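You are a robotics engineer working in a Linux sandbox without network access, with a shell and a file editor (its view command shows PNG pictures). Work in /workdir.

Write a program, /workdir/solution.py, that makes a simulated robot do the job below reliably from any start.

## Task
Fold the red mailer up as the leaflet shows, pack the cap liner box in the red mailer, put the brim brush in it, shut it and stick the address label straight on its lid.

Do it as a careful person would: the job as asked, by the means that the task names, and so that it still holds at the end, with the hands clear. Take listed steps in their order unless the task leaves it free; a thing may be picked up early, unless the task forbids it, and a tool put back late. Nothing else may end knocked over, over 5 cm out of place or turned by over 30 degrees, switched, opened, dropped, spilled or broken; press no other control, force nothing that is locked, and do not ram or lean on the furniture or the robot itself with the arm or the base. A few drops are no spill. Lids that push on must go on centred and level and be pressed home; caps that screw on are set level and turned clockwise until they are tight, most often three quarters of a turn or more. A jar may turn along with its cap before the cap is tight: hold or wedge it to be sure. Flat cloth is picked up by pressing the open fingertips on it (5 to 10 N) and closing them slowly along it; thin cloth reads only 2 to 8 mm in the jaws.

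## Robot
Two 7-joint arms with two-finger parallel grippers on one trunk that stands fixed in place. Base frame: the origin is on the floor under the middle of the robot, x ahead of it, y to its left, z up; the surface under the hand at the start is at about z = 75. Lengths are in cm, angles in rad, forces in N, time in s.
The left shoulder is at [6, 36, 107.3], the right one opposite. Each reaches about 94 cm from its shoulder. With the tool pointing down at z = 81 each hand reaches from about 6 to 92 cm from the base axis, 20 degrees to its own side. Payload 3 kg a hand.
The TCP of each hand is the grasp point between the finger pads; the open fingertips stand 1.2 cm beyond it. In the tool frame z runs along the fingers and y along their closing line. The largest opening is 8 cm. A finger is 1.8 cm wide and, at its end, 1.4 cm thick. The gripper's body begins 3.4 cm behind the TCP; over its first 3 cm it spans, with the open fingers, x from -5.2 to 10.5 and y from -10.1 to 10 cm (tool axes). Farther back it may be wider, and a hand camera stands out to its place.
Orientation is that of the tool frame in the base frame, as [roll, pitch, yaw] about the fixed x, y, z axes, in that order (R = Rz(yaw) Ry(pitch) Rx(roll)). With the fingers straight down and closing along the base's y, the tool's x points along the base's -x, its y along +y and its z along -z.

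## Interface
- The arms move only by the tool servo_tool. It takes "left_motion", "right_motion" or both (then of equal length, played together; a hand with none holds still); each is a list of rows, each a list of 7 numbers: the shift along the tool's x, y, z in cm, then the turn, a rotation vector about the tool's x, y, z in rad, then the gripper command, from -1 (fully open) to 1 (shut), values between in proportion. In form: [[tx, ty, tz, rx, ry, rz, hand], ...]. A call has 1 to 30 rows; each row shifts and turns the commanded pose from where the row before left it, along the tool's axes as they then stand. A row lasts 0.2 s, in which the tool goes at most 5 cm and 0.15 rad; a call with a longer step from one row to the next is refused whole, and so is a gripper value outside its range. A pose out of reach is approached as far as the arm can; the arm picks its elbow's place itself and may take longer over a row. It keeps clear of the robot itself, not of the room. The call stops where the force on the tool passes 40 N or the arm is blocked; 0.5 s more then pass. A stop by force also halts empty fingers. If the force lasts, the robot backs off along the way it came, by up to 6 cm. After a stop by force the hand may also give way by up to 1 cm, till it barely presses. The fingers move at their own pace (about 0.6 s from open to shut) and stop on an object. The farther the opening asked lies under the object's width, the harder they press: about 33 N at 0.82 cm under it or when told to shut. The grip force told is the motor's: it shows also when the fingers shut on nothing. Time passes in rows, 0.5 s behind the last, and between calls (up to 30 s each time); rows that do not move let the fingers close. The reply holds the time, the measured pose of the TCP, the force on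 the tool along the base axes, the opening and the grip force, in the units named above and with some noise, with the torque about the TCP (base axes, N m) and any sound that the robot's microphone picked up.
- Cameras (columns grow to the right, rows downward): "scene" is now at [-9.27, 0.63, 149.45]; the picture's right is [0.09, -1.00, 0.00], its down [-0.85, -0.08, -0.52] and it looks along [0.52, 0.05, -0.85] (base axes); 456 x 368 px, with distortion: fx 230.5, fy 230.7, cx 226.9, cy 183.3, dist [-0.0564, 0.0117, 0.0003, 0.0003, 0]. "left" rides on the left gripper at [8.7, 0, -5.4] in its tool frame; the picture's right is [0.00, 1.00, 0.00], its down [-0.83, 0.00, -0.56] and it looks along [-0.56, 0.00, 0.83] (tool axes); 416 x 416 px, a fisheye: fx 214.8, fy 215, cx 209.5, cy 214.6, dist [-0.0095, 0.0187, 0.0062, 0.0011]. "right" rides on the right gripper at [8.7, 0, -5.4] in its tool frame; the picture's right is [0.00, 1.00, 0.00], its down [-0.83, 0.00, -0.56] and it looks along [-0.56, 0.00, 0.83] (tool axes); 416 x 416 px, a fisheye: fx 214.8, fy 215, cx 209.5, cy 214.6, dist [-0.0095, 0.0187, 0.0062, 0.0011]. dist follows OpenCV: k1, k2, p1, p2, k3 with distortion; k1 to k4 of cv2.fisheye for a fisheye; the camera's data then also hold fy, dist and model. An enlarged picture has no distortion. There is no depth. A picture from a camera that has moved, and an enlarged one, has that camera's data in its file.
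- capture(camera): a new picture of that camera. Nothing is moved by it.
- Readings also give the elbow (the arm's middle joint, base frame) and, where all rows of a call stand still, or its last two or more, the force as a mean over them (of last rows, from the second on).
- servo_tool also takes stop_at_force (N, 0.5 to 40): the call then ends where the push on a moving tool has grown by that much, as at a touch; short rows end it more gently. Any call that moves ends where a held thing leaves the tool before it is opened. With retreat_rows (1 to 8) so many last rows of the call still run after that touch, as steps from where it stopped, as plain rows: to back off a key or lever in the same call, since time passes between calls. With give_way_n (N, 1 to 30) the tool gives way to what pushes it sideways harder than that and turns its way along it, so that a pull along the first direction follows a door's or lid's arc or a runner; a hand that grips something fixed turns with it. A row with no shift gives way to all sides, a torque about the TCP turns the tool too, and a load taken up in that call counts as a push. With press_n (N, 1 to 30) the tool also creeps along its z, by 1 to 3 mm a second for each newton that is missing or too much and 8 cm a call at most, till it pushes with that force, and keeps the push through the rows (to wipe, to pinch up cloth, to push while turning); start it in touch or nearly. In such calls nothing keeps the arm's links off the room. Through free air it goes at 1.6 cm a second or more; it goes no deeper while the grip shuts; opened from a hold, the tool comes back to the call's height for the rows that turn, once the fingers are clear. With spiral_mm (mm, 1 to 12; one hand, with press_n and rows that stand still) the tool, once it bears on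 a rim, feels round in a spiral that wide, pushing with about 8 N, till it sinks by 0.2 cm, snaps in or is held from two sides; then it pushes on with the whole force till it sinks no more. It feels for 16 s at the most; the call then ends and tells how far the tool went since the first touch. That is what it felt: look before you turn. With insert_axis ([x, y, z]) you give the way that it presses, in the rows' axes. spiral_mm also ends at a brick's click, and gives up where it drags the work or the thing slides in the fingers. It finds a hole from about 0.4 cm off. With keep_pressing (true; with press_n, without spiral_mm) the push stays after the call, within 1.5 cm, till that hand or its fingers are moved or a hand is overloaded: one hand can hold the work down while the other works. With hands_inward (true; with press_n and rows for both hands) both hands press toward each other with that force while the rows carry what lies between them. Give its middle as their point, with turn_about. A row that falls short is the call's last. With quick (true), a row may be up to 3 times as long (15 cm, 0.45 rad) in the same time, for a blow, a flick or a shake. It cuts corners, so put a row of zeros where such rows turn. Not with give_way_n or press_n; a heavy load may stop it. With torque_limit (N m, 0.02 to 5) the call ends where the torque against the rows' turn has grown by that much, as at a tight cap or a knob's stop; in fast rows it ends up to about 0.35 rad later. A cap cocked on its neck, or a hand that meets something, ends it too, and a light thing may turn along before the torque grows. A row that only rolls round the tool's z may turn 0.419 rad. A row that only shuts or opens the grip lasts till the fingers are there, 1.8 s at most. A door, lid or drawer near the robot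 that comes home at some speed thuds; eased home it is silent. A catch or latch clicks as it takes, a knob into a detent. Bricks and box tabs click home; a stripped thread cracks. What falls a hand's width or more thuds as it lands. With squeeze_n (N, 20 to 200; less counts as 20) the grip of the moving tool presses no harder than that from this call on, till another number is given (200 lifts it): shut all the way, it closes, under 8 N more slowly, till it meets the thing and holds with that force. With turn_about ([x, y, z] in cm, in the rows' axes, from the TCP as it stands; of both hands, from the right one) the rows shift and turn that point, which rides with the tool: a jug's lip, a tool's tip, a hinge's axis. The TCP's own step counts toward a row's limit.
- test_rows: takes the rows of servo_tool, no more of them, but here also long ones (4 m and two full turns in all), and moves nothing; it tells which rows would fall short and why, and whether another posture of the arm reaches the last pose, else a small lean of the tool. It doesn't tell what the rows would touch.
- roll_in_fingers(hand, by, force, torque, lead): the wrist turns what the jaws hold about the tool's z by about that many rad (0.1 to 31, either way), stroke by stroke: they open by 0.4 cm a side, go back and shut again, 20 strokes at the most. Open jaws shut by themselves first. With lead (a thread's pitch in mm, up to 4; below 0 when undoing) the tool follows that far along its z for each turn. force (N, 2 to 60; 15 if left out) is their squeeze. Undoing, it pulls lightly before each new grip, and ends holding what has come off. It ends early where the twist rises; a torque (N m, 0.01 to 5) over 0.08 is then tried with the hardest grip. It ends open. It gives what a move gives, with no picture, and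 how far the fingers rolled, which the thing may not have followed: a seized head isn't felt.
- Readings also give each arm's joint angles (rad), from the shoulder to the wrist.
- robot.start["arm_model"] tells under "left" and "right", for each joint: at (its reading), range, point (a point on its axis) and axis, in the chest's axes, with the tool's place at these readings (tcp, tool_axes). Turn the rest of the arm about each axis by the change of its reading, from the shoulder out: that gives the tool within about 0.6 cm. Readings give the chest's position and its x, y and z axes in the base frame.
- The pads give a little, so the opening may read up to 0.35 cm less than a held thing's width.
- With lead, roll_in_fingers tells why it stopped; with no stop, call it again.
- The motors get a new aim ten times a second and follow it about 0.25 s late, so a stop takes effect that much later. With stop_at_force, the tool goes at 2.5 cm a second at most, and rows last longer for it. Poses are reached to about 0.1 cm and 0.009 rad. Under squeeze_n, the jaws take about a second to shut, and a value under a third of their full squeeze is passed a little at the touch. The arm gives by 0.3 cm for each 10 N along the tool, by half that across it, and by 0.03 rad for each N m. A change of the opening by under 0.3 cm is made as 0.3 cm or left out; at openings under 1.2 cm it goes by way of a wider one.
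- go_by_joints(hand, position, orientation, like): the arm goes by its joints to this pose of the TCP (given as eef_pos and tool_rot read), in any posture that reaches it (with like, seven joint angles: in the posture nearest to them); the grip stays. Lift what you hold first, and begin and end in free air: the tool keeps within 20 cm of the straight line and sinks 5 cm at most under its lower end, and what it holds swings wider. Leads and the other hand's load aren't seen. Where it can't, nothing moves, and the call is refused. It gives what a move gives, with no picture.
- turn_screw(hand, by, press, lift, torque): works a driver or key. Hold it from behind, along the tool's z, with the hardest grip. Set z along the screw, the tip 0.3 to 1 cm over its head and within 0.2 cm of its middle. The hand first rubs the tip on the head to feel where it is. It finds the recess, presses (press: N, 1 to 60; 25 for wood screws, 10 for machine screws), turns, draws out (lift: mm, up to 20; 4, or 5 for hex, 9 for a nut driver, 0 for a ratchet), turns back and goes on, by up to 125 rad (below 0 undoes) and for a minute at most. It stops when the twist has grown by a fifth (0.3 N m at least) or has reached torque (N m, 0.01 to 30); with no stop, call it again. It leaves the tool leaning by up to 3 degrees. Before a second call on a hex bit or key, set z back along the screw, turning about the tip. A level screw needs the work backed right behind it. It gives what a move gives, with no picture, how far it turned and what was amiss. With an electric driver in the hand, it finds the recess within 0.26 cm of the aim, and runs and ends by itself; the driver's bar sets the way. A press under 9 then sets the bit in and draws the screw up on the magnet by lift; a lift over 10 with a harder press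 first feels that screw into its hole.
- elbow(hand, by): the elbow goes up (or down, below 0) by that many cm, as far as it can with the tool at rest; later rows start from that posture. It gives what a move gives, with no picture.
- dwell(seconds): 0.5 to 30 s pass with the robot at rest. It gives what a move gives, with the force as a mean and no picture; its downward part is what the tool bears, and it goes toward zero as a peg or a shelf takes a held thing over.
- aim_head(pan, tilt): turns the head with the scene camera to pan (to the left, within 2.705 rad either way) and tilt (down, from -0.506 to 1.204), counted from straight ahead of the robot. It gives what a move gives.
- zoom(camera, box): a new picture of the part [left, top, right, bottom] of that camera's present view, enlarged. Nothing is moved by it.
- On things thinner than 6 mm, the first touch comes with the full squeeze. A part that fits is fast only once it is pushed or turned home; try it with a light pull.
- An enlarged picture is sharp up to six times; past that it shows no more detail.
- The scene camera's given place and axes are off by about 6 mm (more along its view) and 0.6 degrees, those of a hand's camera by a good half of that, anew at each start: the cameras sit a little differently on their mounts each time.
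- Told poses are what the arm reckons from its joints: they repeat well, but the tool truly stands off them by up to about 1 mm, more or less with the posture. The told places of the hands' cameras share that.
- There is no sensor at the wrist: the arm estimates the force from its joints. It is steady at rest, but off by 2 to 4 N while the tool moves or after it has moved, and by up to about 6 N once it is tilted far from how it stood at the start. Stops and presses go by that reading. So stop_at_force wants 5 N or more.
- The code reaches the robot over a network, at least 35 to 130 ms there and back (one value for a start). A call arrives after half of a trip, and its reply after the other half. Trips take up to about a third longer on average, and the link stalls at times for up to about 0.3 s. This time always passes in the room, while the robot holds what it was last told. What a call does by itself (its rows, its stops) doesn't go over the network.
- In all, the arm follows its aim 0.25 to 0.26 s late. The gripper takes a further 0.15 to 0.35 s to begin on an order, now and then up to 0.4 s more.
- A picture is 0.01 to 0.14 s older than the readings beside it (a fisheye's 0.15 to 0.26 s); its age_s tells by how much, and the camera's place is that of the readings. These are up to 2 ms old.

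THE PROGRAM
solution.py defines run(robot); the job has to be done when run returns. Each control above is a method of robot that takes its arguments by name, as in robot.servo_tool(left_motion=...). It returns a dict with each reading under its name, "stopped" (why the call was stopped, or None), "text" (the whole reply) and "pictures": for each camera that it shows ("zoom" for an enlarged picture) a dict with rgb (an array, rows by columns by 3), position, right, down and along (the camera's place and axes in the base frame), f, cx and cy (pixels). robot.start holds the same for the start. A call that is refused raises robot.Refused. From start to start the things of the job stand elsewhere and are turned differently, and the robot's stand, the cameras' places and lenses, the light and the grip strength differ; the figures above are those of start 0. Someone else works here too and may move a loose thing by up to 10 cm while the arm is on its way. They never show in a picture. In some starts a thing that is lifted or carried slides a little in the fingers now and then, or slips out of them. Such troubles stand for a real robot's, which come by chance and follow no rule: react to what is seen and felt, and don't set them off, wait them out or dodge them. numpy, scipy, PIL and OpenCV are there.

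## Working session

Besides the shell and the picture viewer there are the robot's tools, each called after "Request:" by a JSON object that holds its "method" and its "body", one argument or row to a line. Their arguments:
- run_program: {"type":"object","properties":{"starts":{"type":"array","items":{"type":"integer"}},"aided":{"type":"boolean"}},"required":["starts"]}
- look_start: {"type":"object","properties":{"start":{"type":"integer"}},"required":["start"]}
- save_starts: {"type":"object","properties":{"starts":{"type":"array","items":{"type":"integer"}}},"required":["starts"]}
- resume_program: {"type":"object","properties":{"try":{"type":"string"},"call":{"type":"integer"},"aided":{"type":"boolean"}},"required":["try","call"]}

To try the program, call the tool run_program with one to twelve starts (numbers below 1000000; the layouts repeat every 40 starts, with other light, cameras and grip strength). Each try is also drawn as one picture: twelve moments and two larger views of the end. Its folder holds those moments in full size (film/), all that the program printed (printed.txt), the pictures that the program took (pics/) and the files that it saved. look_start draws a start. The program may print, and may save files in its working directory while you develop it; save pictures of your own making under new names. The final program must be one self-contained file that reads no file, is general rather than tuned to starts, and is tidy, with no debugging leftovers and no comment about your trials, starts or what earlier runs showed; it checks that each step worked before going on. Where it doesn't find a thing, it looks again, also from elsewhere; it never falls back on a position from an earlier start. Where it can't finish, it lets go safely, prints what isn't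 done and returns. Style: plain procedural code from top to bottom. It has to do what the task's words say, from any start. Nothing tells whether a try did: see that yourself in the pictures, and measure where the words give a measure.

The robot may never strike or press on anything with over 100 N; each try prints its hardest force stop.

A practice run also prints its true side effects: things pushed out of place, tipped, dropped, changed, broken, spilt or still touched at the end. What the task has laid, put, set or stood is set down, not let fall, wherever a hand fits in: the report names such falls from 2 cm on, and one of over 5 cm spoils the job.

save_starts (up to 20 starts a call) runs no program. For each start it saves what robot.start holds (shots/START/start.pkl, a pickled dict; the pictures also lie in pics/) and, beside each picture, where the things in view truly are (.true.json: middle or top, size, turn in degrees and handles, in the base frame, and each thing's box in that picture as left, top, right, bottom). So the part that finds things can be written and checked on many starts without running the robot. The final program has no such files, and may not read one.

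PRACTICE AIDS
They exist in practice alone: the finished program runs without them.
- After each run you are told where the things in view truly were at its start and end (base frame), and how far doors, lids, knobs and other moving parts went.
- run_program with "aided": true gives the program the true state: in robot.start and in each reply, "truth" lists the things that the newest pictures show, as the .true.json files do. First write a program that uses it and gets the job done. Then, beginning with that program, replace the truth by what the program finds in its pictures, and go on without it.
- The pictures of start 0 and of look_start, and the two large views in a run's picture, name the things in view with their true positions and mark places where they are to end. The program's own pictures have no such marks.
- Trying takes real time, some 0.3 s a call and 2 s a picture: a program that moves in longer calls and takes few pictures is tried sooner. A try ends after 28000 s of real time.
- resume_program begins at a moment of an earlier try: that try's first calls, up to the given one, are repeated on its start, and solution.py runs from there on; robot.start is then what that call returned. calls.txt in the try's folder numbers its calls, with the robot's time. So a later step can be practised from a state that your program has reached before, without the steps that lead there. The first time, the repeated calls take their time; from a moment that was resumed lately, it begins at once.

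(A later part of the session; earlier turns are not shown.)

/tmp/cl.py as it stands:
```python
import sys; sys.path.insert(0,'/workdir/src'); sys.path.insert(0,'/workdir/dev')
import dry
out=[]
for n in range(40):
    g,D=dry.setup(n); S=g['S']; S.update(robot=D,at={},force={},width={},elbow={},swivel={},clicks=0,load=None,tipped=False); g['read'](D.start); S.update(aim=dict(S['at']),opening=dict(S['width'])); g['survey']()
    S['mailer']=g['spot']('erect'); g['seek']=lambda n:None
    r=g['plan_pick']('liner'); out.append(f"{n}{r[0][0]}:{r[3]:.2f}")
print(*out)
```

Request:
{"method": "resume_program", "body": {
  "try": "086_start82",
  "call": 306,
  "aided": true
}}

```text
start 82: the program ran to its end; ended at 751 s after 123 calls; force stops 0; side effects: none; picture: runs/089_start82/film.png
truly, at the start (base frame, cm): red mailer middle [63.2, 31.0, 75.1], turned -79.0 degrees; cap liner box middle [62.2, -3.2, 76.6], turned -84.0 degrees; red mailer inside top [63.6, 31.1, 75.3], turned -79.0 degrees; brim brush middle [54.8, -4.0, 76.7], turned -84.0 degrees; address label middle [73.2, -1.9, 83.3], turned -84.0 degrees; red mailer left front ear middle [53.6, 39.4, 75.1], turned to -0.0 degrees (shut 90.0, open 0.0); red mailer front wall middle [55.4, 29.4, 75.1], turned to 0.0 degrees (shut 90.0, open 0.0); red mailer left outer wall middle [61.0, 42.2, 75.1], turned to -0.0 degrees (shut 90.0, open 0.0); red mailer left wall top middle [60.3, 45.5, 75.1], turned to -0.0 degrees (shut 90.0, open 0.0); red mailer left inner wall middle [59.6, 48.7, 75.1], turned to -0.0 degrees (shut 90.0, open 0.0); red mailer left back ear middle [68.9, 42.4, 75.1], turned to 0.0 degrees (shut 90.0, open 0.0); red mailer right front ear middle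 [57.5, 19.5, 75.1], turned to -0.0 degrees (shut 90.0, open 0.0); red mailer back wall middle [71.0, 32.5, 75.1], turned to -0.0 degrees (shut 90.0, open 0.0); red mailer right outer wall middle [65.4, 19.8, 75.1], turned to -0.0 degrees (shut 90.0, open 0.0); parcel board middle [67.7, -2.6, 75.4], turned -84.0 degrees; label feeder middle [77.2, -1.5, 79.5], turned -84.0 degrees
truly, at the end (base frame, cm): red mailer middle [52.4, 31.2, 75.2], turned -89.0 degrees; cap liner box middle [53.1, 31.6, 76.2], turned -88.0 degrees; red mailer inside top [52.8, 31.3, 75.3], turned -89.0 degrees; brim brush middle [52.7, 31.3, 77.9], turned -90.0 degrees; address label middle [73.2, -1.9, 83.3], turned -84.0 degrees; red mailer left wall top middle [52.3, 39.3, 81.2], turned to 90.5 degrees (shut 90.0, open 0.0); red mailer right wall top middle [52.5, 23.2, 81.2], turned to 94.9 degrees (shut 90.0, open 0.0); red mailer left lid wing middle [59.9, 38.5, 85.7], turned to 90.4 degrees (shut 90.0, open 0.0); red mailer right lid wing middle [60.1, 24.2, 85.7], turned to 91.3 degrees (shut 90.0, open 0.0); red mailer right front ear middle [49.8, 23.2, 78.1], turned to 89.4 degrees (shut 90.0, open 0.0); red mailer left outer wall middle [52.3, 39.6, 78.2], turned to 89.5 degrees (shut 90.0, open 0.0); red mailer right outer wall middle [52.5, 22.9, 78.2], turned to 89.6 degrees (shut 90.0, open 0.0); red mailer left inner wall middle [52.3, 38.9, 78.3], turned to 88.8 degrees (shut 90.0, open 0.0); red mailer right inner wall middle [52.5, 23.6, 78.2], turned to 84.4 degrees (shut 90.0, open 0.0); red mailer lid middle [61.3, 31.4, 83.9], turned to -54.9 degrees (shut 90.0, open 0.0); red mailer front wall middle [47.5, 31.2, 78.2], turned to 90.0 degrees (shut 90.0, open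 0.0)
truly, parts that move: red mailer left front ear turns from 90 (shut) to 0 (open) degrees: -0 at the start, -0 to -0 on the way, -0 at the end; red mailer front wall turns from 90 (shut) to 0 (open) degrees: 0 at the start, 0 to 90.1 on the way, 90 at the end; red mailer left outer wall turns from 90 (shut) to 0 (open) degrees: -0 at the start, -0 to 89.5 on the way, 89.5 at the end; red mailer left wall top turns from 90 (shut) to 0 (open) degrees: -0 at the start, -0 to 90.5 on the way, 90.5 at the end; red mailer left inner wall turns from 90 (shut) to 0 (open) degrees: -0 at the start, -0 to 88.8 on the way, 88.8 at the end; red mailer left back ear turns from 90 (shut) to 0 (open) degrees: 0 at the start, 0 to 0 on the way, 0 at the end; red mailer right front ear turns from 90 (shut) to 0 (open) degrees: -0 at the start, -0 to 89.4 on the way, 89.4 at the end; red mailer back wall turns from 90 (shut) to 0 (open) degrees: -0 at the start, -0 to 89.4 on the way, 89.3 at the end
The mailer is folded, packed, shut and labelled.
```

```bash
cd /workdir; sed -n '/resumed/,$p' runs/089_start82/log.txt | grep -v "match\|look #" | cut -c1-160; sed -i "s#sys.path.insert(0,'/workdir/src'); sys.path.insert(0,'/workdir/dev')#sys.path.insert(0,'/workdir/src')#" /tmp/cl.py; python /tmp/cl.py
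```

```text
--- resumed
== pack the cap liner box 0 497.2
  found #310 liner q0.85 [-0.19,-0.07,0.00]0.5
  found #310 brush q0.87 [-0.06,-0.14,0.00]0.0
plan liner [(-0.97, 'left', 0.4), (-1.61, 'left', -0.32)]
before [-0.2,-11.1,-5.8]
[hold] #316 L[34.7,9.6,2.7] f[-0,-0,6] w3.58 d[0.04,-0.02]-0.4 
  found #322 liner q0.76 [-0.10,-0.05,0.00]0.0
after [-0.2,-6.5,-5.8] -0.4999999999999999
  found #326 liner q0.74 [-0.10,-0.17,0.00]0.0
  found #326 brush q0.85 [-0.02,-0.06,0.00]-179.5
plan liner [(-1.81, 'left', -0.37), (-2.06, 'left', -0.69)]
[hold] #331 L[34.1,15.5,2.8] f[0,1,4] w3.53 d[0.04,-0.02]-0.4 
  found #337 liner q0.77 [-0.18,-0.15,0.00]1.0
  found #337 brush q0.86 [-0.06,-0.03,0.00]0.5
plan liner [(-1.04, 'left', 0.32), (-1.41, 'left', -0.12)]
  found #342 liner q0.78 [-0.02,0.17,0.00]0.5
  found #345 liner q0.77 [-0.15,0.37,0.00]2.0
[gripped] #348 L[30.8,8.4,2.0] f[0,2,-2] w4.4 d[0.04,-0.02]-0.4 
[down] #357 L[-3.8,0.4,3.9] f[-0,1,1] w4.37 d[0.28,-0.12]0.4 
  packed? liner 0.86 0.13
== put the brim brush in 0 640.9
  found #372 brush q0.87 [-0.02,-0.14,0.00]-180.0
plan brush [(-0.06, 'left', 4.13), (-0.13, 'left', 4.93)]
before [-0.1,-18.6,-5.7]
[hold] #377 L[35.3,2.2,2.9] f[0,-1,6] w3.5 d[0.10,-0.04]0.5 
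  found #383 brush q0.88 [0.00,-0.18,0.00]0.5
after [-0.1,-7.6,-5.7] 2.431435480397871e-14
  found #387 brush q0.86 [0.04,-0.18,0.00]179.5
plan brush [(-2.08, 'left', -0.52), (-3.0, 'left', -1.51)]
[hold] #392 L[34.0,14.5,2.9] f[-1,-3,8] w3.53 d[0.10,-0.04]0.5 
  found #398 brush q0.87 [-0.01,-0.20,0.00]0.5
plan brush [(-0.1, 'left', 1.39), (-0.17, 'left', 2.2)]
  found #403 brush q0.87 [0.07,0.08,0.00]0.5
  found #406 brush q0.84 [0.15,0.16,0.00]0.5
[gripped] #409 L[35.1,4.7,0.9] f[1,1,-0] w3.14 d[0.10,-0.04]0.5 
[down] #418 L[0.0,0.3,2.5] f[-1,-0,0] w3.14 d[0.06,-0.19]0.5 tilt2 lid=-62 
  packed? brush 0.75 0.68
END liner [-0.39,0.71,2.00] 1.0
END brush [-0.09,0.30,3.80] -1.0
END label [33.46,20.22,8.30] 5.0
END F=90 B=89 lid=-55 tuck=52 Lw=90 Lf=89 Lb=89 Lo=90 Lt=90 Li=89 Rw=91 Rf=89 Rb=89 Ro=90 Rt=95 Ri=84
0l:0.34 1l:0.33 2l:0.35 3l:0.38 4l:0.30 5l:0.40 6r:0.30 7l:0.32 8r:0.37 9l:0.42 10r:0.36 11l:0.35 12l:0.31 13l:0.42 14l:0.32 15l:0.29 16r:0.43 17r:0.30 18l:0.42 19r:0.42 20r:0.42 21r:0.40 22l:0.42 23l:0.32 24l:0.32 25r:0.31 26l:0.28 27l:0.31 28r:0.35 29l:0.42 30r:0.38 31l:0.42 32r:0.30 33r:0.45 34l:0.36 35l:0.32 36r:0.39 37l:0.29 38r:0.32 39l:0.42
```

```bash
cd /workdir; mkdir -p dev/bak13; cp src/*.py dev/bak13/; cd src; ./mk; cat ../sm; df -h /workdir | tail -1
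```

```text
#!/bin/bash
# sm RUN : short summary of a batch
for d in /workdir/runs/$1*; do echo "== $(basename $d) $(tail -1 $d/calls.txt | cut -c1-12) looks<.8: $(grep -oE 'look #[0-9]+ q0\.[0-7][0-9]' $d/log.txt | cut -c6- | head -6| tr '\n' ' ')"
grep -E "SETBACK|thud|crack|!!|STOP" $d/log.txt | grep -v "left the tool" | cut -c1-150 | head -${2:-6}
echo "  $(grep -E 'found|packed' $d/log.txt | sed -E 's/ *found #[0-9]+ (..)[a-z]* q0/\1/; s/ \[.*//; s/ *packed\? (..)[a-z]* /P\1/' | head -24| tr '\n' ' ') press:$(grep -c '^\[press' $d/log.txt)"; grep END $d/log.txt | cut -c5-46 | tr '\n' ' '; echo; done; date +%T
/dev/vda        252G  5.1G   77G   7% /
```

Request:
{"method": "run_program", "body": {
  "starts": [41,43,44,48,49,52,54,56,57,59,60,62],
  "aided": true
}}

```text
start 41: the program ran to its end; ended at 731 s after 430 calls; force stops 0; side effects: none; picture: runs/090_start41/film.png
truly, at the start (base frame, cm): red mailer middle [60.9, 20.9, 75.1], turned -103.0 degrees; cap liner box middle [62.8, -11.9, 76.6], turned -74.0 degrees; red mailer inside top [61.3, 20.8, 75.3], turned -103.0 degrees; brim brush middle [55.6, -13.9, 76.7], turned -74.0 degrees; address label middle [73.4, -8.8, 83.3], turned -74.0 degrees; cap brush middle [75.9, -32.8, 76.6], turned -62.0 degrees; parcel board middle [68.1, -10.4, 75.4], turned -74.0 degrees; label feeder middle [77.3, -7.7, 79.5], turned -74.0 degrees; red mailer front wall middle [53.2, 22.7, 75.1], turned to 0.0 degrees (shut 90.0, open 0.0); red mailer left front ear middle [55.6, 32.5, 75.1], turned to -0.0 degrees (shut 90.0, open 0.0); red mailer right front ear middle [51.0, 12.8, 75.1], turned to -0.0 degrees (shut 90.0, open 0.0); red mailer left outer wall middle [63.5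, 32.0, 75.1], turned to -0.0 degrees (shut 90.0, open 0.0); red mailer left wall top middle [64.2, 35.3, 75.1], turned to -0.0 degrees (shut 90.0, open 0.0); red mailer right outer wall middle [58.3, 9.8, 75.1], turned to -0.0 degrees (shut 90.0, open 0.0); lint roller roll middle [77.2, -50.7, 77.6], turned to 0.0 degrees (shut 0.0, open 360.0); red mailer left inner wall middle [65.0, 38.5, 75.1], turned to -0.0 degrees (shut 90.0, open 0.0)
truly, at the end (base frame, cm): address label middle [52.3, 20.1, 81.2], turned -88.0 degrees; red mailer right wall top middle [52.3, 14.7, 81.2], turned to 94.7 degrees (shut 90.0, open 0.0); red mailer left wall top middle [52.0, 30.7, 81.3], turned to 87.1 degrees (shut 90.0, open 0.0); red mailer right front ear middle [49.5, 14.6, 78.1], turned to 89.4 degrees (shut 90.0, open 0.0); red mailer right outer wall middle [52.3, 14.3, 78.2], turned to 89.6 degrees (shut 90.0, open 0.0); red mailer left outer wall middle [52.0, 31.0, 78.2], turned to 89.5 degrees (shut 90.0, open 0.0); red mailer right lid wing middle [52.5, 15.5, 78.8], turned to 91.5 degrees (shut 90.0, open 0.0); red mailer right inner wall middle [52.3, 15.0, 78.2], turned to 84.6 degrees (shut 90.0, open 0.0); red mailer left inner wall middle [52.0, 30.3, 78.3], turned to 92.2 degrees (shut 90.0, open 0.0); red mailer lid middle [52.2, 22.7, 81.0], turned to 91.5 degrees (shut 90.0, open 0.0); red mailer front wall middle [47.2, 22.6, 78.2], turned to 89.2 degrees (shut 90.0, open 0.0); red mailer tuck flap middle [47.5, 22.6, 78.1], turned to 88.1 degrees (shut 90.0, open 0.0); red mailer back wall middle [57.0, 22.8, 78.2], turned to 91.2 degrees (shut 90.0, open 0.0); parcel board middle [68.1, -10.4, 75.4], turned -74.0 degrees; label feeder middle [77.3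, -7.8, 79.5], turned -74.0 degrees; box lid middle [81.3, 60.8, 85.0], turned -88.0 degrees
truly, parts that move: red mailer front wall turns from 90 (shut) to 0 (open) degrees: 0 at the start, 0 to 146.3 on the way, 89.2 at the end; red mailer left front ear turns from 90 (shut) to 0 (open) degrees: -0 at the start, -22.3 to 154.3 on the way, 89.4 at the end; red mailer right front ear turns from 90 (shut) to 0 (open) degrees: -0 at the start, -22.3 to 150.4 on the way, 89.4 at the end; red mailer left outer wall turns from 90 (shut) to 0 (open) degrees: -0 at the start, -0 to 90.4 on the way, 89.5 at the end; red mailer left wall top turns from 90 (shut) to 0 (open) degrees: -0 at the start, -0 to 97.4 on the way, 87.1 at the end; red mailer right outer wall turns from 90 (shut) to 0 (open) degrees: -0 at the start, -0.3 to 90.4 on the way, 89.6 at the end; lint roller roll turns from 0 (shut) to 360 (open) degrees: 0 at the start, 0 to 0 on the way, 0 at the end; red mailer left inner wall turns from 90 (shut) to 0 (open) degrees: -0 at the start, -0 to 109.3 on the way, 92.2 at the end
The mailer is folded, packed, shut and labelled.

start 43: the program ran to its end; ended at 223 s after 151 calls; force stops 0; side effects: none; picture: runs/090_start43/film.png
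truly, at the start (base frame, cm): red mailer middle [49.7, 20.3, 75.1], turned -111.0 degrees; cap liner box middle [52.3, -9.6, 76.6], turned -84.0 degrees; red mailer inside top [50.1, 20.2, 75.3], turned -111.0 degrees; brim brush middle [44.9, -10.5, 76.7], turned -84.0 degrees; address label middle [63.3, -8.4, 83.3], turned -84.0 degrees; red mailer left back ear middle [60.7, 26.9, 75.1], turned to 0.0 degrees (shut 90.0, open 0.0); red mailer left wall top middle [55.2, 34.1, 75.1], turned to -0.0 degrees (shut 90.0, open 0.0); red mailer left outer wall middle [53.9, 30.9, 75.1], turned to -0.0 degrees (shut 90.0, open 0.0); red mailer left lid wing middle [67.8, 23.3, 75.1], turned to 0.0 degrees (shut 90.0, open 0.0); red mailer left inner wall middle [56.4, 37.1, 75.1], turned to -0.0 degrees (shut 90.0, open 0.0); parcel board middle [57.8, -9.0, 75.4], turned -84.0 degrees; label feeder middle [67.3, -8.0, 79.5], turned -84.0 degrees; red mailer back wall middle [57.2, 17.4, 75.1], turned to -0.0 degrees (shut 90.0, open 0.0); red mailer lid middle [64.4, 14.5, 75.1], turned to -0.0 degrees (shut 90.0, open 0.0); red mailer left front ear middle [46.2, 32.6, 75.1], turned to -0.0 degrees (shut 90.0, open 0.0); mailer leaflet middle [89.0, 21.0, 88.3], turned -90.0 degrees
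truly, at the end (base frame, cm): red mailer middle [42.6, 22.6, 75.2], turned -85.0 degrees; cap liner box middle [52.3, -9.6, 76.6], turned -84.0 degrees; red mailer inside top [43.0, 22.6, 75.3], turned -85.0 degrees; brim brush middle [44.9, -10.5, 76.7], turned -84.0 degrees; address label middle [63.3, -8.4, 83.3], turned -84.0 degrees; cap brush middle [65.9, -32.8, 76.6], turned -62.0 degrees; red mailer left inner wall middle [41.1, 40.6, 75.2], turned to 0.0 degrees (shut 90.0, open 0.0); red mailer left wall top middle [41.3, 37.3, 75.2], turned to 0.0 degrees (shut 90.0, open 0.0); box lid middle [71.3, 60.8, 85.0], turned -88.0 degrees; label feeder middle [67.3, -8.0, 79.5], turned -84.0 degrees; lint roller roll middle [67.2, -50.7, 77.6], turned to 0.0 degrees (shut 0.0, open 360.0); parcel board middle [57.8, -9.0, 75.4], turned -84.0 degrees; red mailer left outer wall middle [41.6, 33.9, 75.2], turned to 0.0 degrees (shut 90.0, open 0.0); red mailer left back ear middle [49.5, 33.3, 75.2], turned to 0.0 degrees (shut 90.0, open 0.0); baseball cap middle [74.4, 60.4, 82.4], its own corners [[61.5, 68.4, 78.8], [61.5, 54.1, 77.7], [82.3, 53.0, 81.0], [82.0, 66.6, 83.2]], 71% lying open; baseball cap middle [72.2, 61.4, 79.9], its own corners [[57.3, 67.9, 76.5], [58.3, 53.0, 76.3], [79.3, 53.8, 76.5], [85.0, 70.7, 81.2]], 68% lying open
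truly, parts that move: red mailer left back ear turns from 90 (shut) to 0 (open) degrees: 0 at the start, 0 to 0 on the way, 0 at the end; red mailer left wall top turns from 90 (shut) to 0 (open) degrees: -0 at the start, -0 to -0 on the way, 0 at the end; red mailer left outer wall turns from 90 (shut) to 0 (open) degrees: -0 at the start, -0 to -0 on the way, 0 at the end; red mailer left lid wing turns from 90 (shut) to 0 (open) degrees: 0 at the start, 0 to 0 on the way, 0 at the end; red mailer left inner wall turns from 90 (shut) to 0 (open) degrees: -0 at the start, -0 to -0 on the way, 0 at the end; red mailer back wall turns from 90 (shut) to 0 (open) degrees: -0 at the start, -0 to -0 on the way, -0 at the end; red mailer lid turns from 90 (shut) to 0 (open) degrees: -0 at the start, -0 to -0 on the way, 0 at the end; red mailer left front ear turns from 90 (shut) to 0 (open) degrees: -0 at the start, -0 to -0 on the way, 0 at the end
Setback in trying to stand the front and back walls upright: the mailer is not seen as it was expected.
Setback in trying to stand the front and back walls upright: the mailer is not seen as it was expected.
Setback in trying to stand the front and back walls upright: the mailer is not seen as it was expected.
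Setback in trying to stand the front and back walls upright: the mailer is not seen as it was expected.
Setback in trying to stand the front and back walls upright: the mailer is not seen as it was expected.
Stopped: too many setbacks. Not done: stand the front and back walls upright; fold the right ears in; roll the left wall over its ears; roll the right wall over its ears; fold the lid's wings in; crease the tuck flap; pack the cap liner box; put the brim brush in; shut the mailer; stick the label on.

start 44: the program ran to its end; ended at 705 s after 442 calls; force stops 0; side effects: none; picture: runs/090_start44/film.png
truly, at the start (base frame, cm): red mailer middle [54.2, 22.5, 75.1], turned -65.0 degrees; cap liner box middle [52.6, -12.3, 76.6], turned -90.0 degrees; red mailer inside top [54.5, 22.6, 75.3], turned -65.0 degrees; brim brush middle [45.1, -12.3, 76.7], turned -90.0 degrees; address label middle [63.6, -12.3, 83.3], turned -90.0 degrees; label feeder middle [67.7, -12.2, 79.5], turned -90.0 degrees; parcel board middle [58.1, -12.3, 75.4], turned -90.0 degrees; red mailer left back ear middle [56.9, 35.0, 75.1], turned to 0.0 degrees (shut 90.0, open 0.0); red mailer left lid wing middle [64.3, 37.7, 75.1], turned to 0.0 degrees (shut 90.0, open 0.0); red mailer left wall top middle [47.8, 35.8, 75.1], turned to -0.0 degrees (shut 90.0, open 0.0); red mailer left outer wall middle [49.3, 32.8, 75.1], turned to -0.0 degrees (shut 90.0, open 0.0); red mailer left inner wall middle [46.4, 38.8, 75.1], turned to -0.0 degrees (shut 90.0, open 0.0); red mailer back wall middle [61.4, 25.9, 75.1], turned to -0.0 degrees (shut 90.0, open 0.0); red mailer lid middle [68.4, 29.2, 75.1], turned to -0.0 degrees (shut 90.0, open 0.0);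 box lid middle [76.3, 60.8, 85.0], turned -88.0 degrees; red mailer tuck flap middle [75.1, 32.4, 75.1], turned to -0.0 degrees (shut 90.0, open 0.0)
truly, at the end (base frame, cm): address label middle [51.0, 19.2, 81.2], turned -88.0 degrees; red mailer left wall top middle [50.6, 29.9, 81.3], turned to 88.5 degrees (shut 90.0, open 0.0); red mailer right wall top middle [51.0, 13.9, 81.2], turned to 94.0 degrees (shut 90.0, open 0.0); red mailer right front ear middle [48.2, 13.8, 78.1], turned to 89.4 degrees (shut 90.0, open 0.0); red mailer left outer wall middle [50.6, 30.3, 78.2], turned to 89.5 degrees (shut 90.0, open 0.0); red mailer right outer wall middle [51.0, 13.6, 78.2], turned to 89.6 degrees (shut 90.0, open 0.0); red mailer left lid wing middle [50.8, 29.1, 78.8], turned to 90.9 degrees (shut 90.0, open 0.0); red mailer right lid wing middle [51.1, 14.7, 78.8], turned to 90.4 degrees (shut 90.0, open 0.0); red mailer left inner wall middle [50.6, 29.5, 78.3], turned to 90.9 degrees (shut 90.0, open 0.0); red mailer right inner wall middle [51.0, 14.3, 78.2], turned to 85.3 degrees (shut 90.0, open 0.0); red mailer lid middle [50.8, 21.9, 81.0], turned to 91.5 degrees (shut 90.0, open 0.0); red mailer front wall middle [45.9, 21.8, 78.2], turned to 89.2 degrees (shut 90.0, open 0.0); red mailer tuck flap middle [46.2, 21.8, 78.1], turned to 88.1 degrees (shut 90.0, open 0.0); red mailer back wall middle [55.6, 22.0, 78.2], turned to 91.2 degrees (shut 90.0, open 0.0); parcel board middle [58.0, -12.3, 75.4], turned -90.0 degrees; label feeder middle [67.6, -12.3, 79.5], turned -90.0 degrees
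truly, parts that move: red mailer left back ear turns from 90 (shut) to 0 (open) degrees: 0 at the start, -44.7 to 148.4 on the way, 89.4 at the end; red mailer left lid wing turns from 90 (shut) to 0 (open) degrees: 0 at the start, -0.1 to 156.7 on the way, 90.9 at the end; red mailer left wall top turns from 90 (shut) to 0 (open) degrees: -0 at the start, -0 to 97.5 on the way, 88.5 at the end; red mailer left outer wall turns from 90 (shut) to 0 (open) degrees: -0 at the start, -0 to 90.4 on the way, 89.5 at the end; red mailer left inner wall turns from 90 (shut) to 0 (open) degrees: -0 at the start, -0 to 109.8 on the way, 90.9 at the end; red mailer back wall turns from 90 (shut) to 0 (open) degrees: -0 at the start, -0 to 153.4 on the way, 91.2 at the end; red mailer lid turns from 90 (shut) to 0 (open) degrees: -0 at the start, -76.6 to 91.5 on the way, 91.5 at the end; red mailer tuck flap turns from 90 (shut) to 0 (open) degrees: -0 at the start, -1 to 120.5 on the way, 88.1 at the end
The mailer is folded, packed, shut and labelled.

start 48: the program ran to its end; ended at 797 s after 482 calls; force stops 0; side effects: none; picture: runs/090_start48/film.png
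truly, at the start (base frame, cm): red mailer middle [59.4, 11.0, 75.1], turned -77.0 degrees; cap liner box middle [59.0, -28.5, 76.6], turned -84.0 degrees; red mailer inside top [59.7, 11.1, 75.3], turned -77.0 degrees; brim brush middle [51.6, -29.2, 76.7], turned -84.0 degrees; address label middle [70.0, -27.4, 83.3], turned -84.0 degrees; red mailer back wall middle [67.1, 12.8, 75.1], turned to -0.0 degrees (shut 90.0, open 0.0); red mailer front wall middle [51.7, 9.1, 75.1], turned to 0.0 degrees (shut 90.0, open 0.0); red mailer right outer wall middle [62.0, -0.1, 75.1], turned to -0.0 degrees (shut 90.0, open 0.0); parcel board middle [64.5, -28.0, 75.4], turned -84.0 degrees; red mailer right back ear middle [69.3, 2.9, 75.1], turned to 0.0 degrees (shut 90.0, open 0.0); red mailer left outer wall middle [56.7, 22.1, 75.1], turned to -0.0 degrees (shut 90.0, open 0.0); red mailer right front ear middle [54.1, -0.7, 75.1], turned to -0.0 degrees (shut 90.0, open 0.0); red mailer left back ear middle [64.6, 22.6, 75.1], turned to 0.0 degrees (shut 90.0, open 0.0); red mailer left front ear middle [49.4, 19.0, 75.1], turned to -0.0 degrees (shut 90.0, open 0.0); red mailer right wall top middle [62.8, -3.4, 75.1], turned to -0.0 degrees (shut 90.0, open 0.0); label feeder middle [74.0, -27.0, 79.5], turned -84.0 degrees
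truly, at the end (base frame, cm): address label middle [53.2, 4.8, 81.2], turned -86.0 degrees; red mailer left wall top middle [52.1, 15.4, 81.3], turned to 89.3 degrees (shut 90.0, open 0.0); red mailer right wall top middle [53.3, -0.6, 81.2], turned to 94.7 degrees (shut 90.0, open 0.0); red mailer right outer wall middle [53.3, -0.9, 78.2], turned to 89.6 degrees (shut 90.0, open 0.0); red mailer left outer wall middle [52.0, 15.7, 78.2], turned to 89.5 degrees (shut 90.0, open 0.0); red mailer left inner wall middle [52.1, 15.0, 78.3], turned to 90.1 degrees (shut 90.0, open 0.0); red mailer right inner wall middle [53.2, -0.2, 78.2], turned to 84.6 degrees (shut 90.0, open 0.0); red mailer lid middle [52.7, 7.4, 81.0], turned to 91.5 degrees (shut 90.0, open 0.0); red mailer front wall middle [47.7, 7.0, 78.2], turned to 89.2 degrees (shut 90.0, open 0.0); red mailer tuck flap middle [48.0, 7.1, 78.1], turned to 88.1 degrees (shut 90.0, open 0.0); red mailer back wall middle [57.5, 7.8, 78.2], turned to 91.2 degrees (shut 90.0, open 0.0); parcel board middle [64.5, -27.9, 75.4], turned -85.0 degrees; label feeder middle [74.1, -27.0, 79.5], turned -85.0 degrees; box lid middle [81.3, 45.8, 85.0], turned -88.0 degrees; baseball cap middle [82.2, 46.4, 79.9], its own corners [[67.3, 53.0, 76.5], [68.3, 38.0, 76.3], [89.3, 38.8, 76.5], [95.0, 55.7, 81.2]], 68% lying open; baseball cap middle [81.9, 46.4, 79.6], its own corners [[68.3, 53.6, 75.6], [68.9, 38.2, 75.6], [89.7, 40.3, 76.4], [89.8, 53.9, 76.6]], 70% lying open
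truly, parts that move: red mailer back wall turns from 90 (shut) to 0 (open) degrees: -0 at the start, -0 to 151.6 on the way, 91.2 at the end; red mailer front wall turns from 90 (shut) to 0 (open) degrees: 0 at the start, 0 to 146.5 on the way, 89.2 at the end; red mailer right outer wall turns from 90 (shut) to 0 (open) degrees: -0 at the start, -0.6 to 90.4 on the way, 89.6 at the end; red mailer right back ear turns from 90 (shut) to 0 (open) degrees: 0 at the start, -38.2 to 146.3 on the way, 89.4 at the end; red mailer left outer wall turns from 90 (shut) to 0 (open) degrees: -0 at the start, -0 to 90.4 on the way, 89.5 at the end; red mailer right front ear turns from 90 (shut) to 0 (open) degrees: -0 at the start, -22.7 to 151.2 on the way, 89.4 at the end; red mailer left back ear turns from 90 (shut) to 0 (open) degrees: 0 at the start, -38.2 to 148.4 on the way, 89.4 at the end; red mailer left front ear turns from 90 (shut) to 0 (open) degrees: -0 at the start, -22.7 to 149.7 on the way, 89.4 at the end
Setback in trying to fold the right ears in: a hand could not go its way.
The mailer is folded, packed, shut and labelled.

start 49: the program ran to its end; ended at 730 s after 443 calls; force stops 0; side effects: none; picture: runs/090_start49/film.png
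truly, at the start (base frame, cm): red mailer middle [62.3, 19.3, 75.1], turned -52.0 degrees; cap liner box middle [64.1, -9.1, 76.6], turned -91.0 degrees; red mailer inside top [62.6, 19.5, 75.3], turned -52.0 degrees; brim brush middle [56.6, -9.0, 76.7], turned -91.0 degrees; address label middle [75.2, -9.3, 83.3], turned -91.0 degrees; red mailer left outer wall middle [55.2, 28.2, 75.1], turned to -0.0 degrees (shut 90.0, open 0.0); red mailer left wall top middle [53.1, 30.9, 75.1], turned to -0.0 degrees (shut 90.0, open 0.0); red mailer left back ear middle [62.1, 32.1, 75.1], turned to 0.0 degrees (shut 90.0, open 0.0); red mailer left inner wall middle [51.1, 33.5, 75.1], turned to -0.0 degrees (shut 90.0, open 0.0); red mailer left front ear middle [49.9, 22.4, 75.1], turned to -0.0 degrees (shut 90.0, open 0.0); red mailer left lid wing middle [68.8, 36.4, 75.1], turned to 0.0 degrees (shut 90.0, open 0.0); red mailer back wall middle [68.6, 24.2, 75.1], turned to -0.0 degrees (shut 90.0, open 0.0); parcel board middle [69.6, -9.2, 75.4], turned -91.0 degrees; label feeder middle [79.2, -9.4, 79.5], turned -91.0 degrees; red mailer front wall middle [56.1, 14.4, 75.1], turned to 0.0 degrees (shut 90.0, open 0.0); red mailer lid middle [74.7, 29.1, 75.1], turned to -0.0 degrees (shut 90.0, open 0.0)
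truly, at the end (base frame, cm): address label middle [53.0, 22.8, 81.2], turned -89.0 degrees; red mailer left wall top middle [52.5, 33.7, 81.3], turned to 90.0 degrees (shut 90.0, open 0.0); red mailer right wall top middle [52.6, 17.7, 81.2], turned to 94.7 degrees (shut 90.0, open 0.0); red mailer left outer wall middle [52.5, 34.1, 78.2], turned to 89.5 degrees (shut 90.0, open 0.0); red mailer right outer wall middle [52.6, 17.4, 78.2], turned to 89.6 degrees (shut 90.0, open 0.0); red mailer right lid wing middle [52.8, 18.6, 78.8], turned to 91.7 degrees (shut 90.0, open 0.0); red mailer left inner wall middle [52.5, 33.4, 78.3], turned to 89.3 degrees (shut 90.0, open 0.0); red mailer right inner wall middle [52.6, 18.1, 78.2], turned to 84.6 degrees (shut 90.0, open 0.0); red mailer lid middle [52.6, 25.7, 81.0], turned to 91.5 degrees (shut 90.0, open 0.0); red mailer front wall middle [47.6, 25.7, 78.2], turned to 89.2 degrees (shut 90.0, open 0.0); red mailer tuck flap middle [47.9, 25.7, 78.1], turned to 88.1 degrees (shut 90.0, open 0.0); red mailer back wall middle [57.4, 25.8, 78.2], turned to 91.2 degrees (shut 90.0, open 0.0); parcel board middle [69.6, -9.2, 75.4], turned -91.0 degrees; label feeder middle [79.2, -9.4, 79.5], turned -91.0 degrees; box lid middle [81.3, 65.8, 85.0], turned -88.0 degrees; baseball cap middle [82.2, 66.4, 79.9], its own corners [[67.3, 72.9, 76.5], [68.3, 58.0, 76.3], [89.3, 58.8, 76.5], [95.0, 75.7, 81.2]], 68% lying open
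truly, parts that move: red mailer left outer wall turns from 90 (shut) to 0 (open) degrees: -0 at the start, -0 to 90.4 on the way, 89.5 at the end; red mailer left wall top turns from 90 (shut) to 0 (open) degrees: -0 at the start, -0 to 96.1 on the way, 90 at the end; red mailer left back ear turns from 90 (shut) to 0 (open) degrees: 0 at the start, -39.4 to 145.8 on the way, 89.4 at the end; red mailer left inner wall turns from 90 (shut) to 0 (open) degrees: -0 at the start, -0 to 107.9 on the way, 89.3 at the end; red mailer left front ear turns from 90 (shut) to 0 (open) degrees: -0 at the start, -23.8 to 151.7 on the way, 89.4 at the end; red mailer left lid wing turns from 90 (shut) to 0 (open) degrees: 0 at the start, -0.2 to 157.5 on the way, 91.4 at the end; red mailer back wall turns from 90 (shut) to 0 (open) degrees: -0 at the start, -0.1 to 151.9 on the way, 91.2 at the end; red mailer front wall turns from 90 (shut) to 0 (open) degrees: 0 at the start, 0 to 146.8 on the way, 89.2 at the end
The mailer is folded, packed, shut and labelled.

start 52: the program ran to its end; ended at 715 s after 460 calls; force stops 0; side effects: none; picture: runs/090_start52/film.png
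truly, at the start (base frame, cm): red mailer middle [54.5, 14.4, 75.1], turned -91.0 degrees; cap liner box middle [55.7, -20.3, 76.6], turned -74.0 degrees; red mailer inside top [54.9, 14.4, 75.3], turned -91.0 degrees; brim brush middle [48.5, -22.3, 76.7], turned -74.0 degrees; address label middle [66.3, -17.4, 83.3], turned -74.0 degrees; red mailer left front ear middle [46.9, 24.7, 75.1], turned to -0.0 degrees (shut 90.0, open 0.0); red mailer left outer wall middle [54.8, 25.8, 75.1], turned to -0.0 degrees (shut 90.0, open 0.0); red mailer front wall middle [46.6, 14.6, 75.1], turned to 0.0 degrees (shut 90.0, open 0.0); red mailer left wall top middle [54.8, 29.2, 75.1], turned to -0.0 degrees (shut 90.0, open 0.0); red mailer left inner wall middle [54.9, 32.5, 75.1], turned to -0.0 degrees (shut 90.0, open 0.0); parcel board middle [61.0, -18.8, 75.4], turned -74.0 degrees; label feeder middle [70.2, -16.3, 79.5], turned -74.0 degrees; red mailer left back ear middle [62.5, 24.4, 75.1], turned to 0.0 degrees (shut 90.0, open 0.0); red mailer back wall middle [62.5, 14.2, 75.1], turned to -0.0 degrees (shut 90.0, open 0.0); red mailer right front ear middle [46.5, 4.4, 75.1], turned to -0.0 degrees (shut 90.0, open 0.0); red mailer right outer wall middle [54.3, 3.0, 75.1], turned to -0.0 degrees (shut 90.0, open 0.0)
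truly, at the end (base frame, cm): red mailer middle [51.1, 15.9, 75.1], turned -91.0 degrees; address label middle [51.5, 13.3, 81.2], turned -91.0 degrees; red mailer right wall top middle [51.0, 7.9, 81.2], turned to 94.7 degrees (shut 90.0, open 0.0); red mailer left wall top middle [51.1, 24.0, 81.3], turned to 89.6 degrees (shut 90.0, open 0.0); red mailer right outer wall middle [51.0, 7.6, 78.2], turned to 89.6 degrees (shut 90.0, open 0.0); red mailer left outer wall middle [51.1, 24.3, 78.2], turned to 89.5 degrees (shut 90.0, open 0.0); red mailer right lid wing middle [51.2, 8.8, 78.8], turned to 91.1 degrees (shut 90.0, open 0.0); red mailer right inner wall middle [51.0, 8.3, 78.2], turned to 84.6 degrees (shut 90.0, open 0.0); red mailer left inner wall middle [51.1, 23.6, 78.3], turned to 89.7 degrees (shut 90.0, open 0.0); red mailer lid middle [51.1, 15.9, 81.0], turned to 91.5 degrees (shut 90.0, open 0.0); red mailer front wall middle [46.1, 16.0, 78.2], turned to 89.2 degrees (shut 90.0, open 0.0); red mailer tuck flap middle [46.4, 16.0, 78.1], turned to 88.1 degrees (shut 90.0, open 0.0); red mailer back wall middle [55.9, 15.9, 78.2], turned to 91.2 degrees (shut 90.0, open 0.0); parcel board middle [61.2, -18.8, 75.4], turned -75.0 degrees; label feeder middle [70.4, -16.2, 79.5], turned -75.0 degrees; box lid middle [76.3, 50.8, 85.0], turned -88.0 degrees
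truly, parts that move: red mailer left front ear turns from 90 (shut) to 0 (open) degrees: -0 at the start, -23.4 to 149.4 on the way, 89.4 at the end; red mailer left outer wall turns from 90 (shut) to 0 (open) degrees: -0 at the start, -0 to 90.4 on the way, 89.5 at the end; red mailer front wall turns from 90 (shut) to 0 (open) degrees: 0 at the start, 0 to 146.7 on the way, 89.2 at the end; red mailer left wall top turns from 90 (shut) to 0 (open) degrees: -0 at the start, -0 to 95.1 on the way, 89.6 at the end; red mailer left inner wall turns from 90 (shut) to 0 (open) degrees: -0 at the start, -0 to 109.2 on the way, 89.7 at the end; red mailer left back ear turns from 90 (shut) to 0 (open) degrees: 0 at the start, -43.1 to 147.2 on the way, 89.4 at the end; red mailer back wall turns from 90 (shut) to 0 (open) degrees: -0 at the start, -0 to 153 on the way, 91.2 at the end; red mailer right front ear turns from 90 (shut) to 0 (open) degrees: -0 at the start, -23.4 to 154.3 on the way, 89.4 at the end
The mailer is folded, packed, shut and labelled.

start 54: the program ran to its end; ended at 715 s after 446 calls; force stops 0; side effects: none; picture: runs/090_start54/film.png
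truly, at the start (base frame, cm): red mailer middle [56.4, 24.1, 75.1], turned -64.0 degrees; cap liner box middle [61.6, -5.0, 76.6], turned -91.0 degrees; red mailer inside top [56.7, 24.2, 75.3], turned -64.0 degrees; brim brush middle [54.1, -4.8, 76.7], turned -91.0 degrees; address label middle [72.6, -5.3, 83.3], turned -91.0 degrees; red mailer front wall middle [49.2, 20.6, 75.1], turned to 0.0 degrees (shut 90.0, open 0.0); red mailer left front ear middle [45.0, 29.8, 75.1], turned to -0.0 degrees (shut 90.0, open 0.0); red mailer left outer wall middle [51.4, 34.3, 75.1], turned to -0.0 degrees (shut 90.0, open 0.0); red mailer left wall top middle [50.0, 37.4, 75.1], turned to -0.0 degrees (shut 90.0, open 0.0); red mailer back wall middle [63.5, 27.5, 75.1], turned to -0.0 degrees (shut 90.0, open 0.0); red mailer left back ear middle [59.0, 36.6, 75.1], turned to 0.0 degrees (shut 90.0, open 0.0); red mailer left inner wall middle [48.6, 40.4, 75.1], turned to -0.0 degrees (shut 90.0, open 0.0); red mailer right front ear middle [53.7, 11.6, 75.1], turned to -0.0 degrees (shut 90.0, open 0.0); red mailer right outer wall middle [61.3, 13.8, 75.1], turned to -0.0 degrees (shut 90.0, open 0.0); red mailer right back ear middle [67.8, 18.3, 75.1], turned to 0.0 degrees (shut 90.0, open 0.0); red mailer right wall top middle [62.7, 10.7, 75.1], turned to -0.0 degrees (shut 90.0, open 0.0)
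truly, at the end (base frame, cm): address label middle [52.7, 26.9, 81.2], turned -88.0 degrees; red mailer left wall top middle [52.4, 37.6, 81.3], turned to 90.2 degrees (shut 90.0, open 0.0); red mailer right wall top middle [52.8, 21.5, 81.2], turned to 94.7 degrees (shut 90.0, open 0.0); red mailer left outer wall middle [52.4, 37.9, 78.2], turned to 89.5 degrees (shut 90.0, open 0.0); red mailer right outer wall middle [52.8, 21.2, 78.2], turned to 89.6 degrees (shut 90.0, open 0.0); red mailer right lid wing middle [52.9, 22.5, 78.8], turned to 92.7 degrees (shut 90.0, open 0.0); red mailer left inner wall middle [52.5, 37.2, 78.3], turned to 89.1 degrees (shut 90.0, open 0.0); red mailer right inner wall middle [52.7, 21.9, 78.2], turned to 84.6 degrees (shut 90.0, open 0.0); red mailer lid middle [52.6, 29.5, 81.0], turned to 91.5 degrees (shut 90.0, open 0.0); red mailer front wall middle [47.7, 29.5, 78.2], turned to 89.2 degrees (shut 90.0, open 0.0); red mailer tuck flap middle [48.0, 29.5, 78.1], turned to 88.1 degrees (shut 90.0, open 0.0); red mailer back wall middle [57.4, 29.6, 78.2], turned to 91.2 degrees (shut 90.0, open 0.0); parcel board middle [67.1, -5.1, 75.4], turned -91.0 degrees; label feeder middle [76.6, -5.4, 79.5], turned -91.0 degrees; box lid middle [81.3, 65.8, 85.0], turned -88.0 degrees; baseball cap middle [82.2, 66.4, 79.9], its own corners [[67.3, 73.0, 76.5], [68.3, 58.0, 76.3], [89.3, 58.8, 76.5], [95.0, 75.7, 81.2]], 68% lying open
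truly, parts that move: red mailer front wall turns from 90 (shut) to 0 (open) degrees: 0 at the start, 0 to 147.3 on the way, 89.2 at the end; red mailer left front ear turns from 90 (shut) to 0 (open) degrees: -0 at the start, -25.1 to 150.8 on the way, 89.4 at the end; red mailer left outer wall turns from 90 (shut) to 0 (open) degrees: -0 at the start, -1.1 to 90.4 on the way, 89.5 at the end; red mailer left wall top turns from 90 (shut) to 0 (open) degrees: -0 at the start, -0.1 to 94.6 on the way, 90.2 at the end; red mailer back wall turns from 90 (shut) to 0 (open) degrees: -0 at the start, -0.1 to 151.3 on the way, 91.2 at the end; red mailer left back ear turns from 90 (shut) to 0 (open) degrees: 0 at the start, -37.1 to 147.7 on the way, 89.4 at the end; red mailer left inner wall turns from 90 (shut) to 0 (open) degrees: -0 at the start, -0.1 to 109.6 on the way, 89.1 at the end; red mailer right front ear turns from 90 (shut) to 0 (open) degrees: -0 at the start, -25.1 to 150.5 on the way, 89.4 at the end
The mailer is folded, packed, shut and labelled.

start 56: the program ran to its end; ended at 739 s after 441 calls; force stops 0; side effects: none; picture: runs/090_start56/film.png
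truly, at the start (base frame, cm): red mailer middle [61.6, 15.0, 75.1], turned -87.0 degrees; cap liner box middle [59.4, -18.9, 76.6], turned -93.0 degrees; red mailer inside top [62.0, 15.0, 75.3], turned -87.0 degrees; brim brush middle [51.9, -18.5, 76.7], turned -93.0 degrees; address label middle [70.5, -19.5, 83.3], turned -93.0 degrees; red mailer left outer wall middle [60.9, 26.4, 75.1], turned to -0.0 degrees (shut 90.0, open 0.0); red mailer left wall top middle [60.7, 29.7, 75.1], turned to -0.0 degrees (shut 90.0, open 0.0); label feeder middle [74.5, -19.7, 79.5], turned -93.0 degrees; red mailer left back ear middle [68.8, 25.6, 75.1], turned to 0.0 degrees (shut 90.0, open 0.0); red mailer left front ear middle [53.2, 24.6, 75.1], turned to -0.0 degrees (shut 90.0, open 0.0); red mailer left inner wall middle [60.5, 33.0, 75.1], turned to -0.0 degrees (shut 90.0, open 0.0); parcel board middle [64.9, -19.2, 75.4], turned -93.0 degrees; red mailer back wall middle [69.5, 15.5, 75.1], turned to -0.0 degrees (shut 90.0, open 0.0); red mailer front wall middle [53.7, 14.5, 75.1], turned to 0.0 degrees (shut 90.0, open 0.0); red mailer left lid wing middle [76.7, 25.3, 75.1], turned to 0.0 degrees (shut 90.0, open 0.0); red mailer lid middle [77.3, 15.9, 75.1], turned to -0.0 degrees (shut 90.0, open 0.0)
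truly, at the end (base frame, cm): address label middle [53.0, 13.6, 81.2], turned -90.0 degrees; red mailer left wall top middle [52.8, 24.3, 81.3], turned to 85.4 degrees (shut 90.0, open 0.0); red mailer right wall top middle [52.9, 8.2, 81.2], turned to 94.7 degrees (shut 90.0, open 0.0); red mailer right front ear middle [50.1, 8.2, 78.1], turned to 89.4 degrees (shut 90.0, open 0.0); red mailer left outer wall middle [52.8, 24.6, 78.2], turned to 89.6 degrees (shut 90.0, open 0.0); red mailer right outer wall middle [52.9, 7.9, 78.2], turned to 89.6 degrees (shut 90.0, open 0.0); red mailer right lid wing middle [53.0, 9.1, 78.8], turned to 91.3 degrees (shut 90.0, open 0.0); red mailer left inner wall middle [52.8, 23.9, 78.3], turned to 93.9 degrees (shut 90.0, open 0.0); red mailer right inner wall middle [52.9, 8.6, 78.2], turned to 84.6 degrees (shut 90.0, open 0.0); red mailer lid middle [52.9, 16.2, 81.0], turned to 91.5 degrees (shut 90.0, open 0.0); red mailer front wall middle [47.9, 16.2, 78.2], turned to 89.2 degrees (shut 90.0, open 0.0); red mailer tuck flap middle [48.2, 16.2, 78.1], turned to 88.1 degrees (shut 90.0, open 0.0); red mailer back wall middle [57.7, 16.3, 78.2], turned to 91.3 degrees (shut 90.0, open 0.0); parcel board middle [64.9, -19.2, 75.4], turned -93.0 degrees; label feeder middle [74.5, -19.7, 79.5], turned -93.0 degrees; box lid middle [81.3, 55.8, 85.0], turned -88.0 degrees
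truly, parts that move: red mailer left outer wall turns from 90 (shut) to 0 (open) degrees: -0 at the start, -0 to 90.4 on the way, 89.6 at the end; red mailer left wall top turns from 90 (shut) to 0 (open) degrees: -0 at the start, -0 to 96.4 on the way, 85.4 at the end; red mailer left back ear turns from 90 (shut) to 0 (open) degrees: 0 at the start, -40.1 to 147.1 on the way, 89.4 at the end; red mailer left front ear turns from 90 (shut) to 0 (open) degrees: -0 at the start, -21.3 to 151.7 on the way, 89.4 at the end; red mailer left inner wall turns from 90 (shut) to 0 (open) degrees: -0 at the start, -0 to 110.1 on the way, 93.9 at the end; red mailer back wall turns from 90 (shut) to 0 (open) degrees: -0 at the start, -0 to 152.1 on the way, 91.3 at the end; red mailer front wall turns from 90 (shut) to 0 (open) degrees: 0 at the start, 0 to 145.9 on the way, 89.2 at the end; red mailer left lid wing turns from 90 (shut) to 0 (open) degrees: 0 at the start, 0 to 155.9 on the way, 90.6 at the end
The mailer is folded, packed, shut and labelled.

start 57: the program ran to its end; ended at 779 s after 479 calls; force stops 1, the hardest at 40 N; side effects: parcel label is still touched; picture: runs/090_start57/film.png
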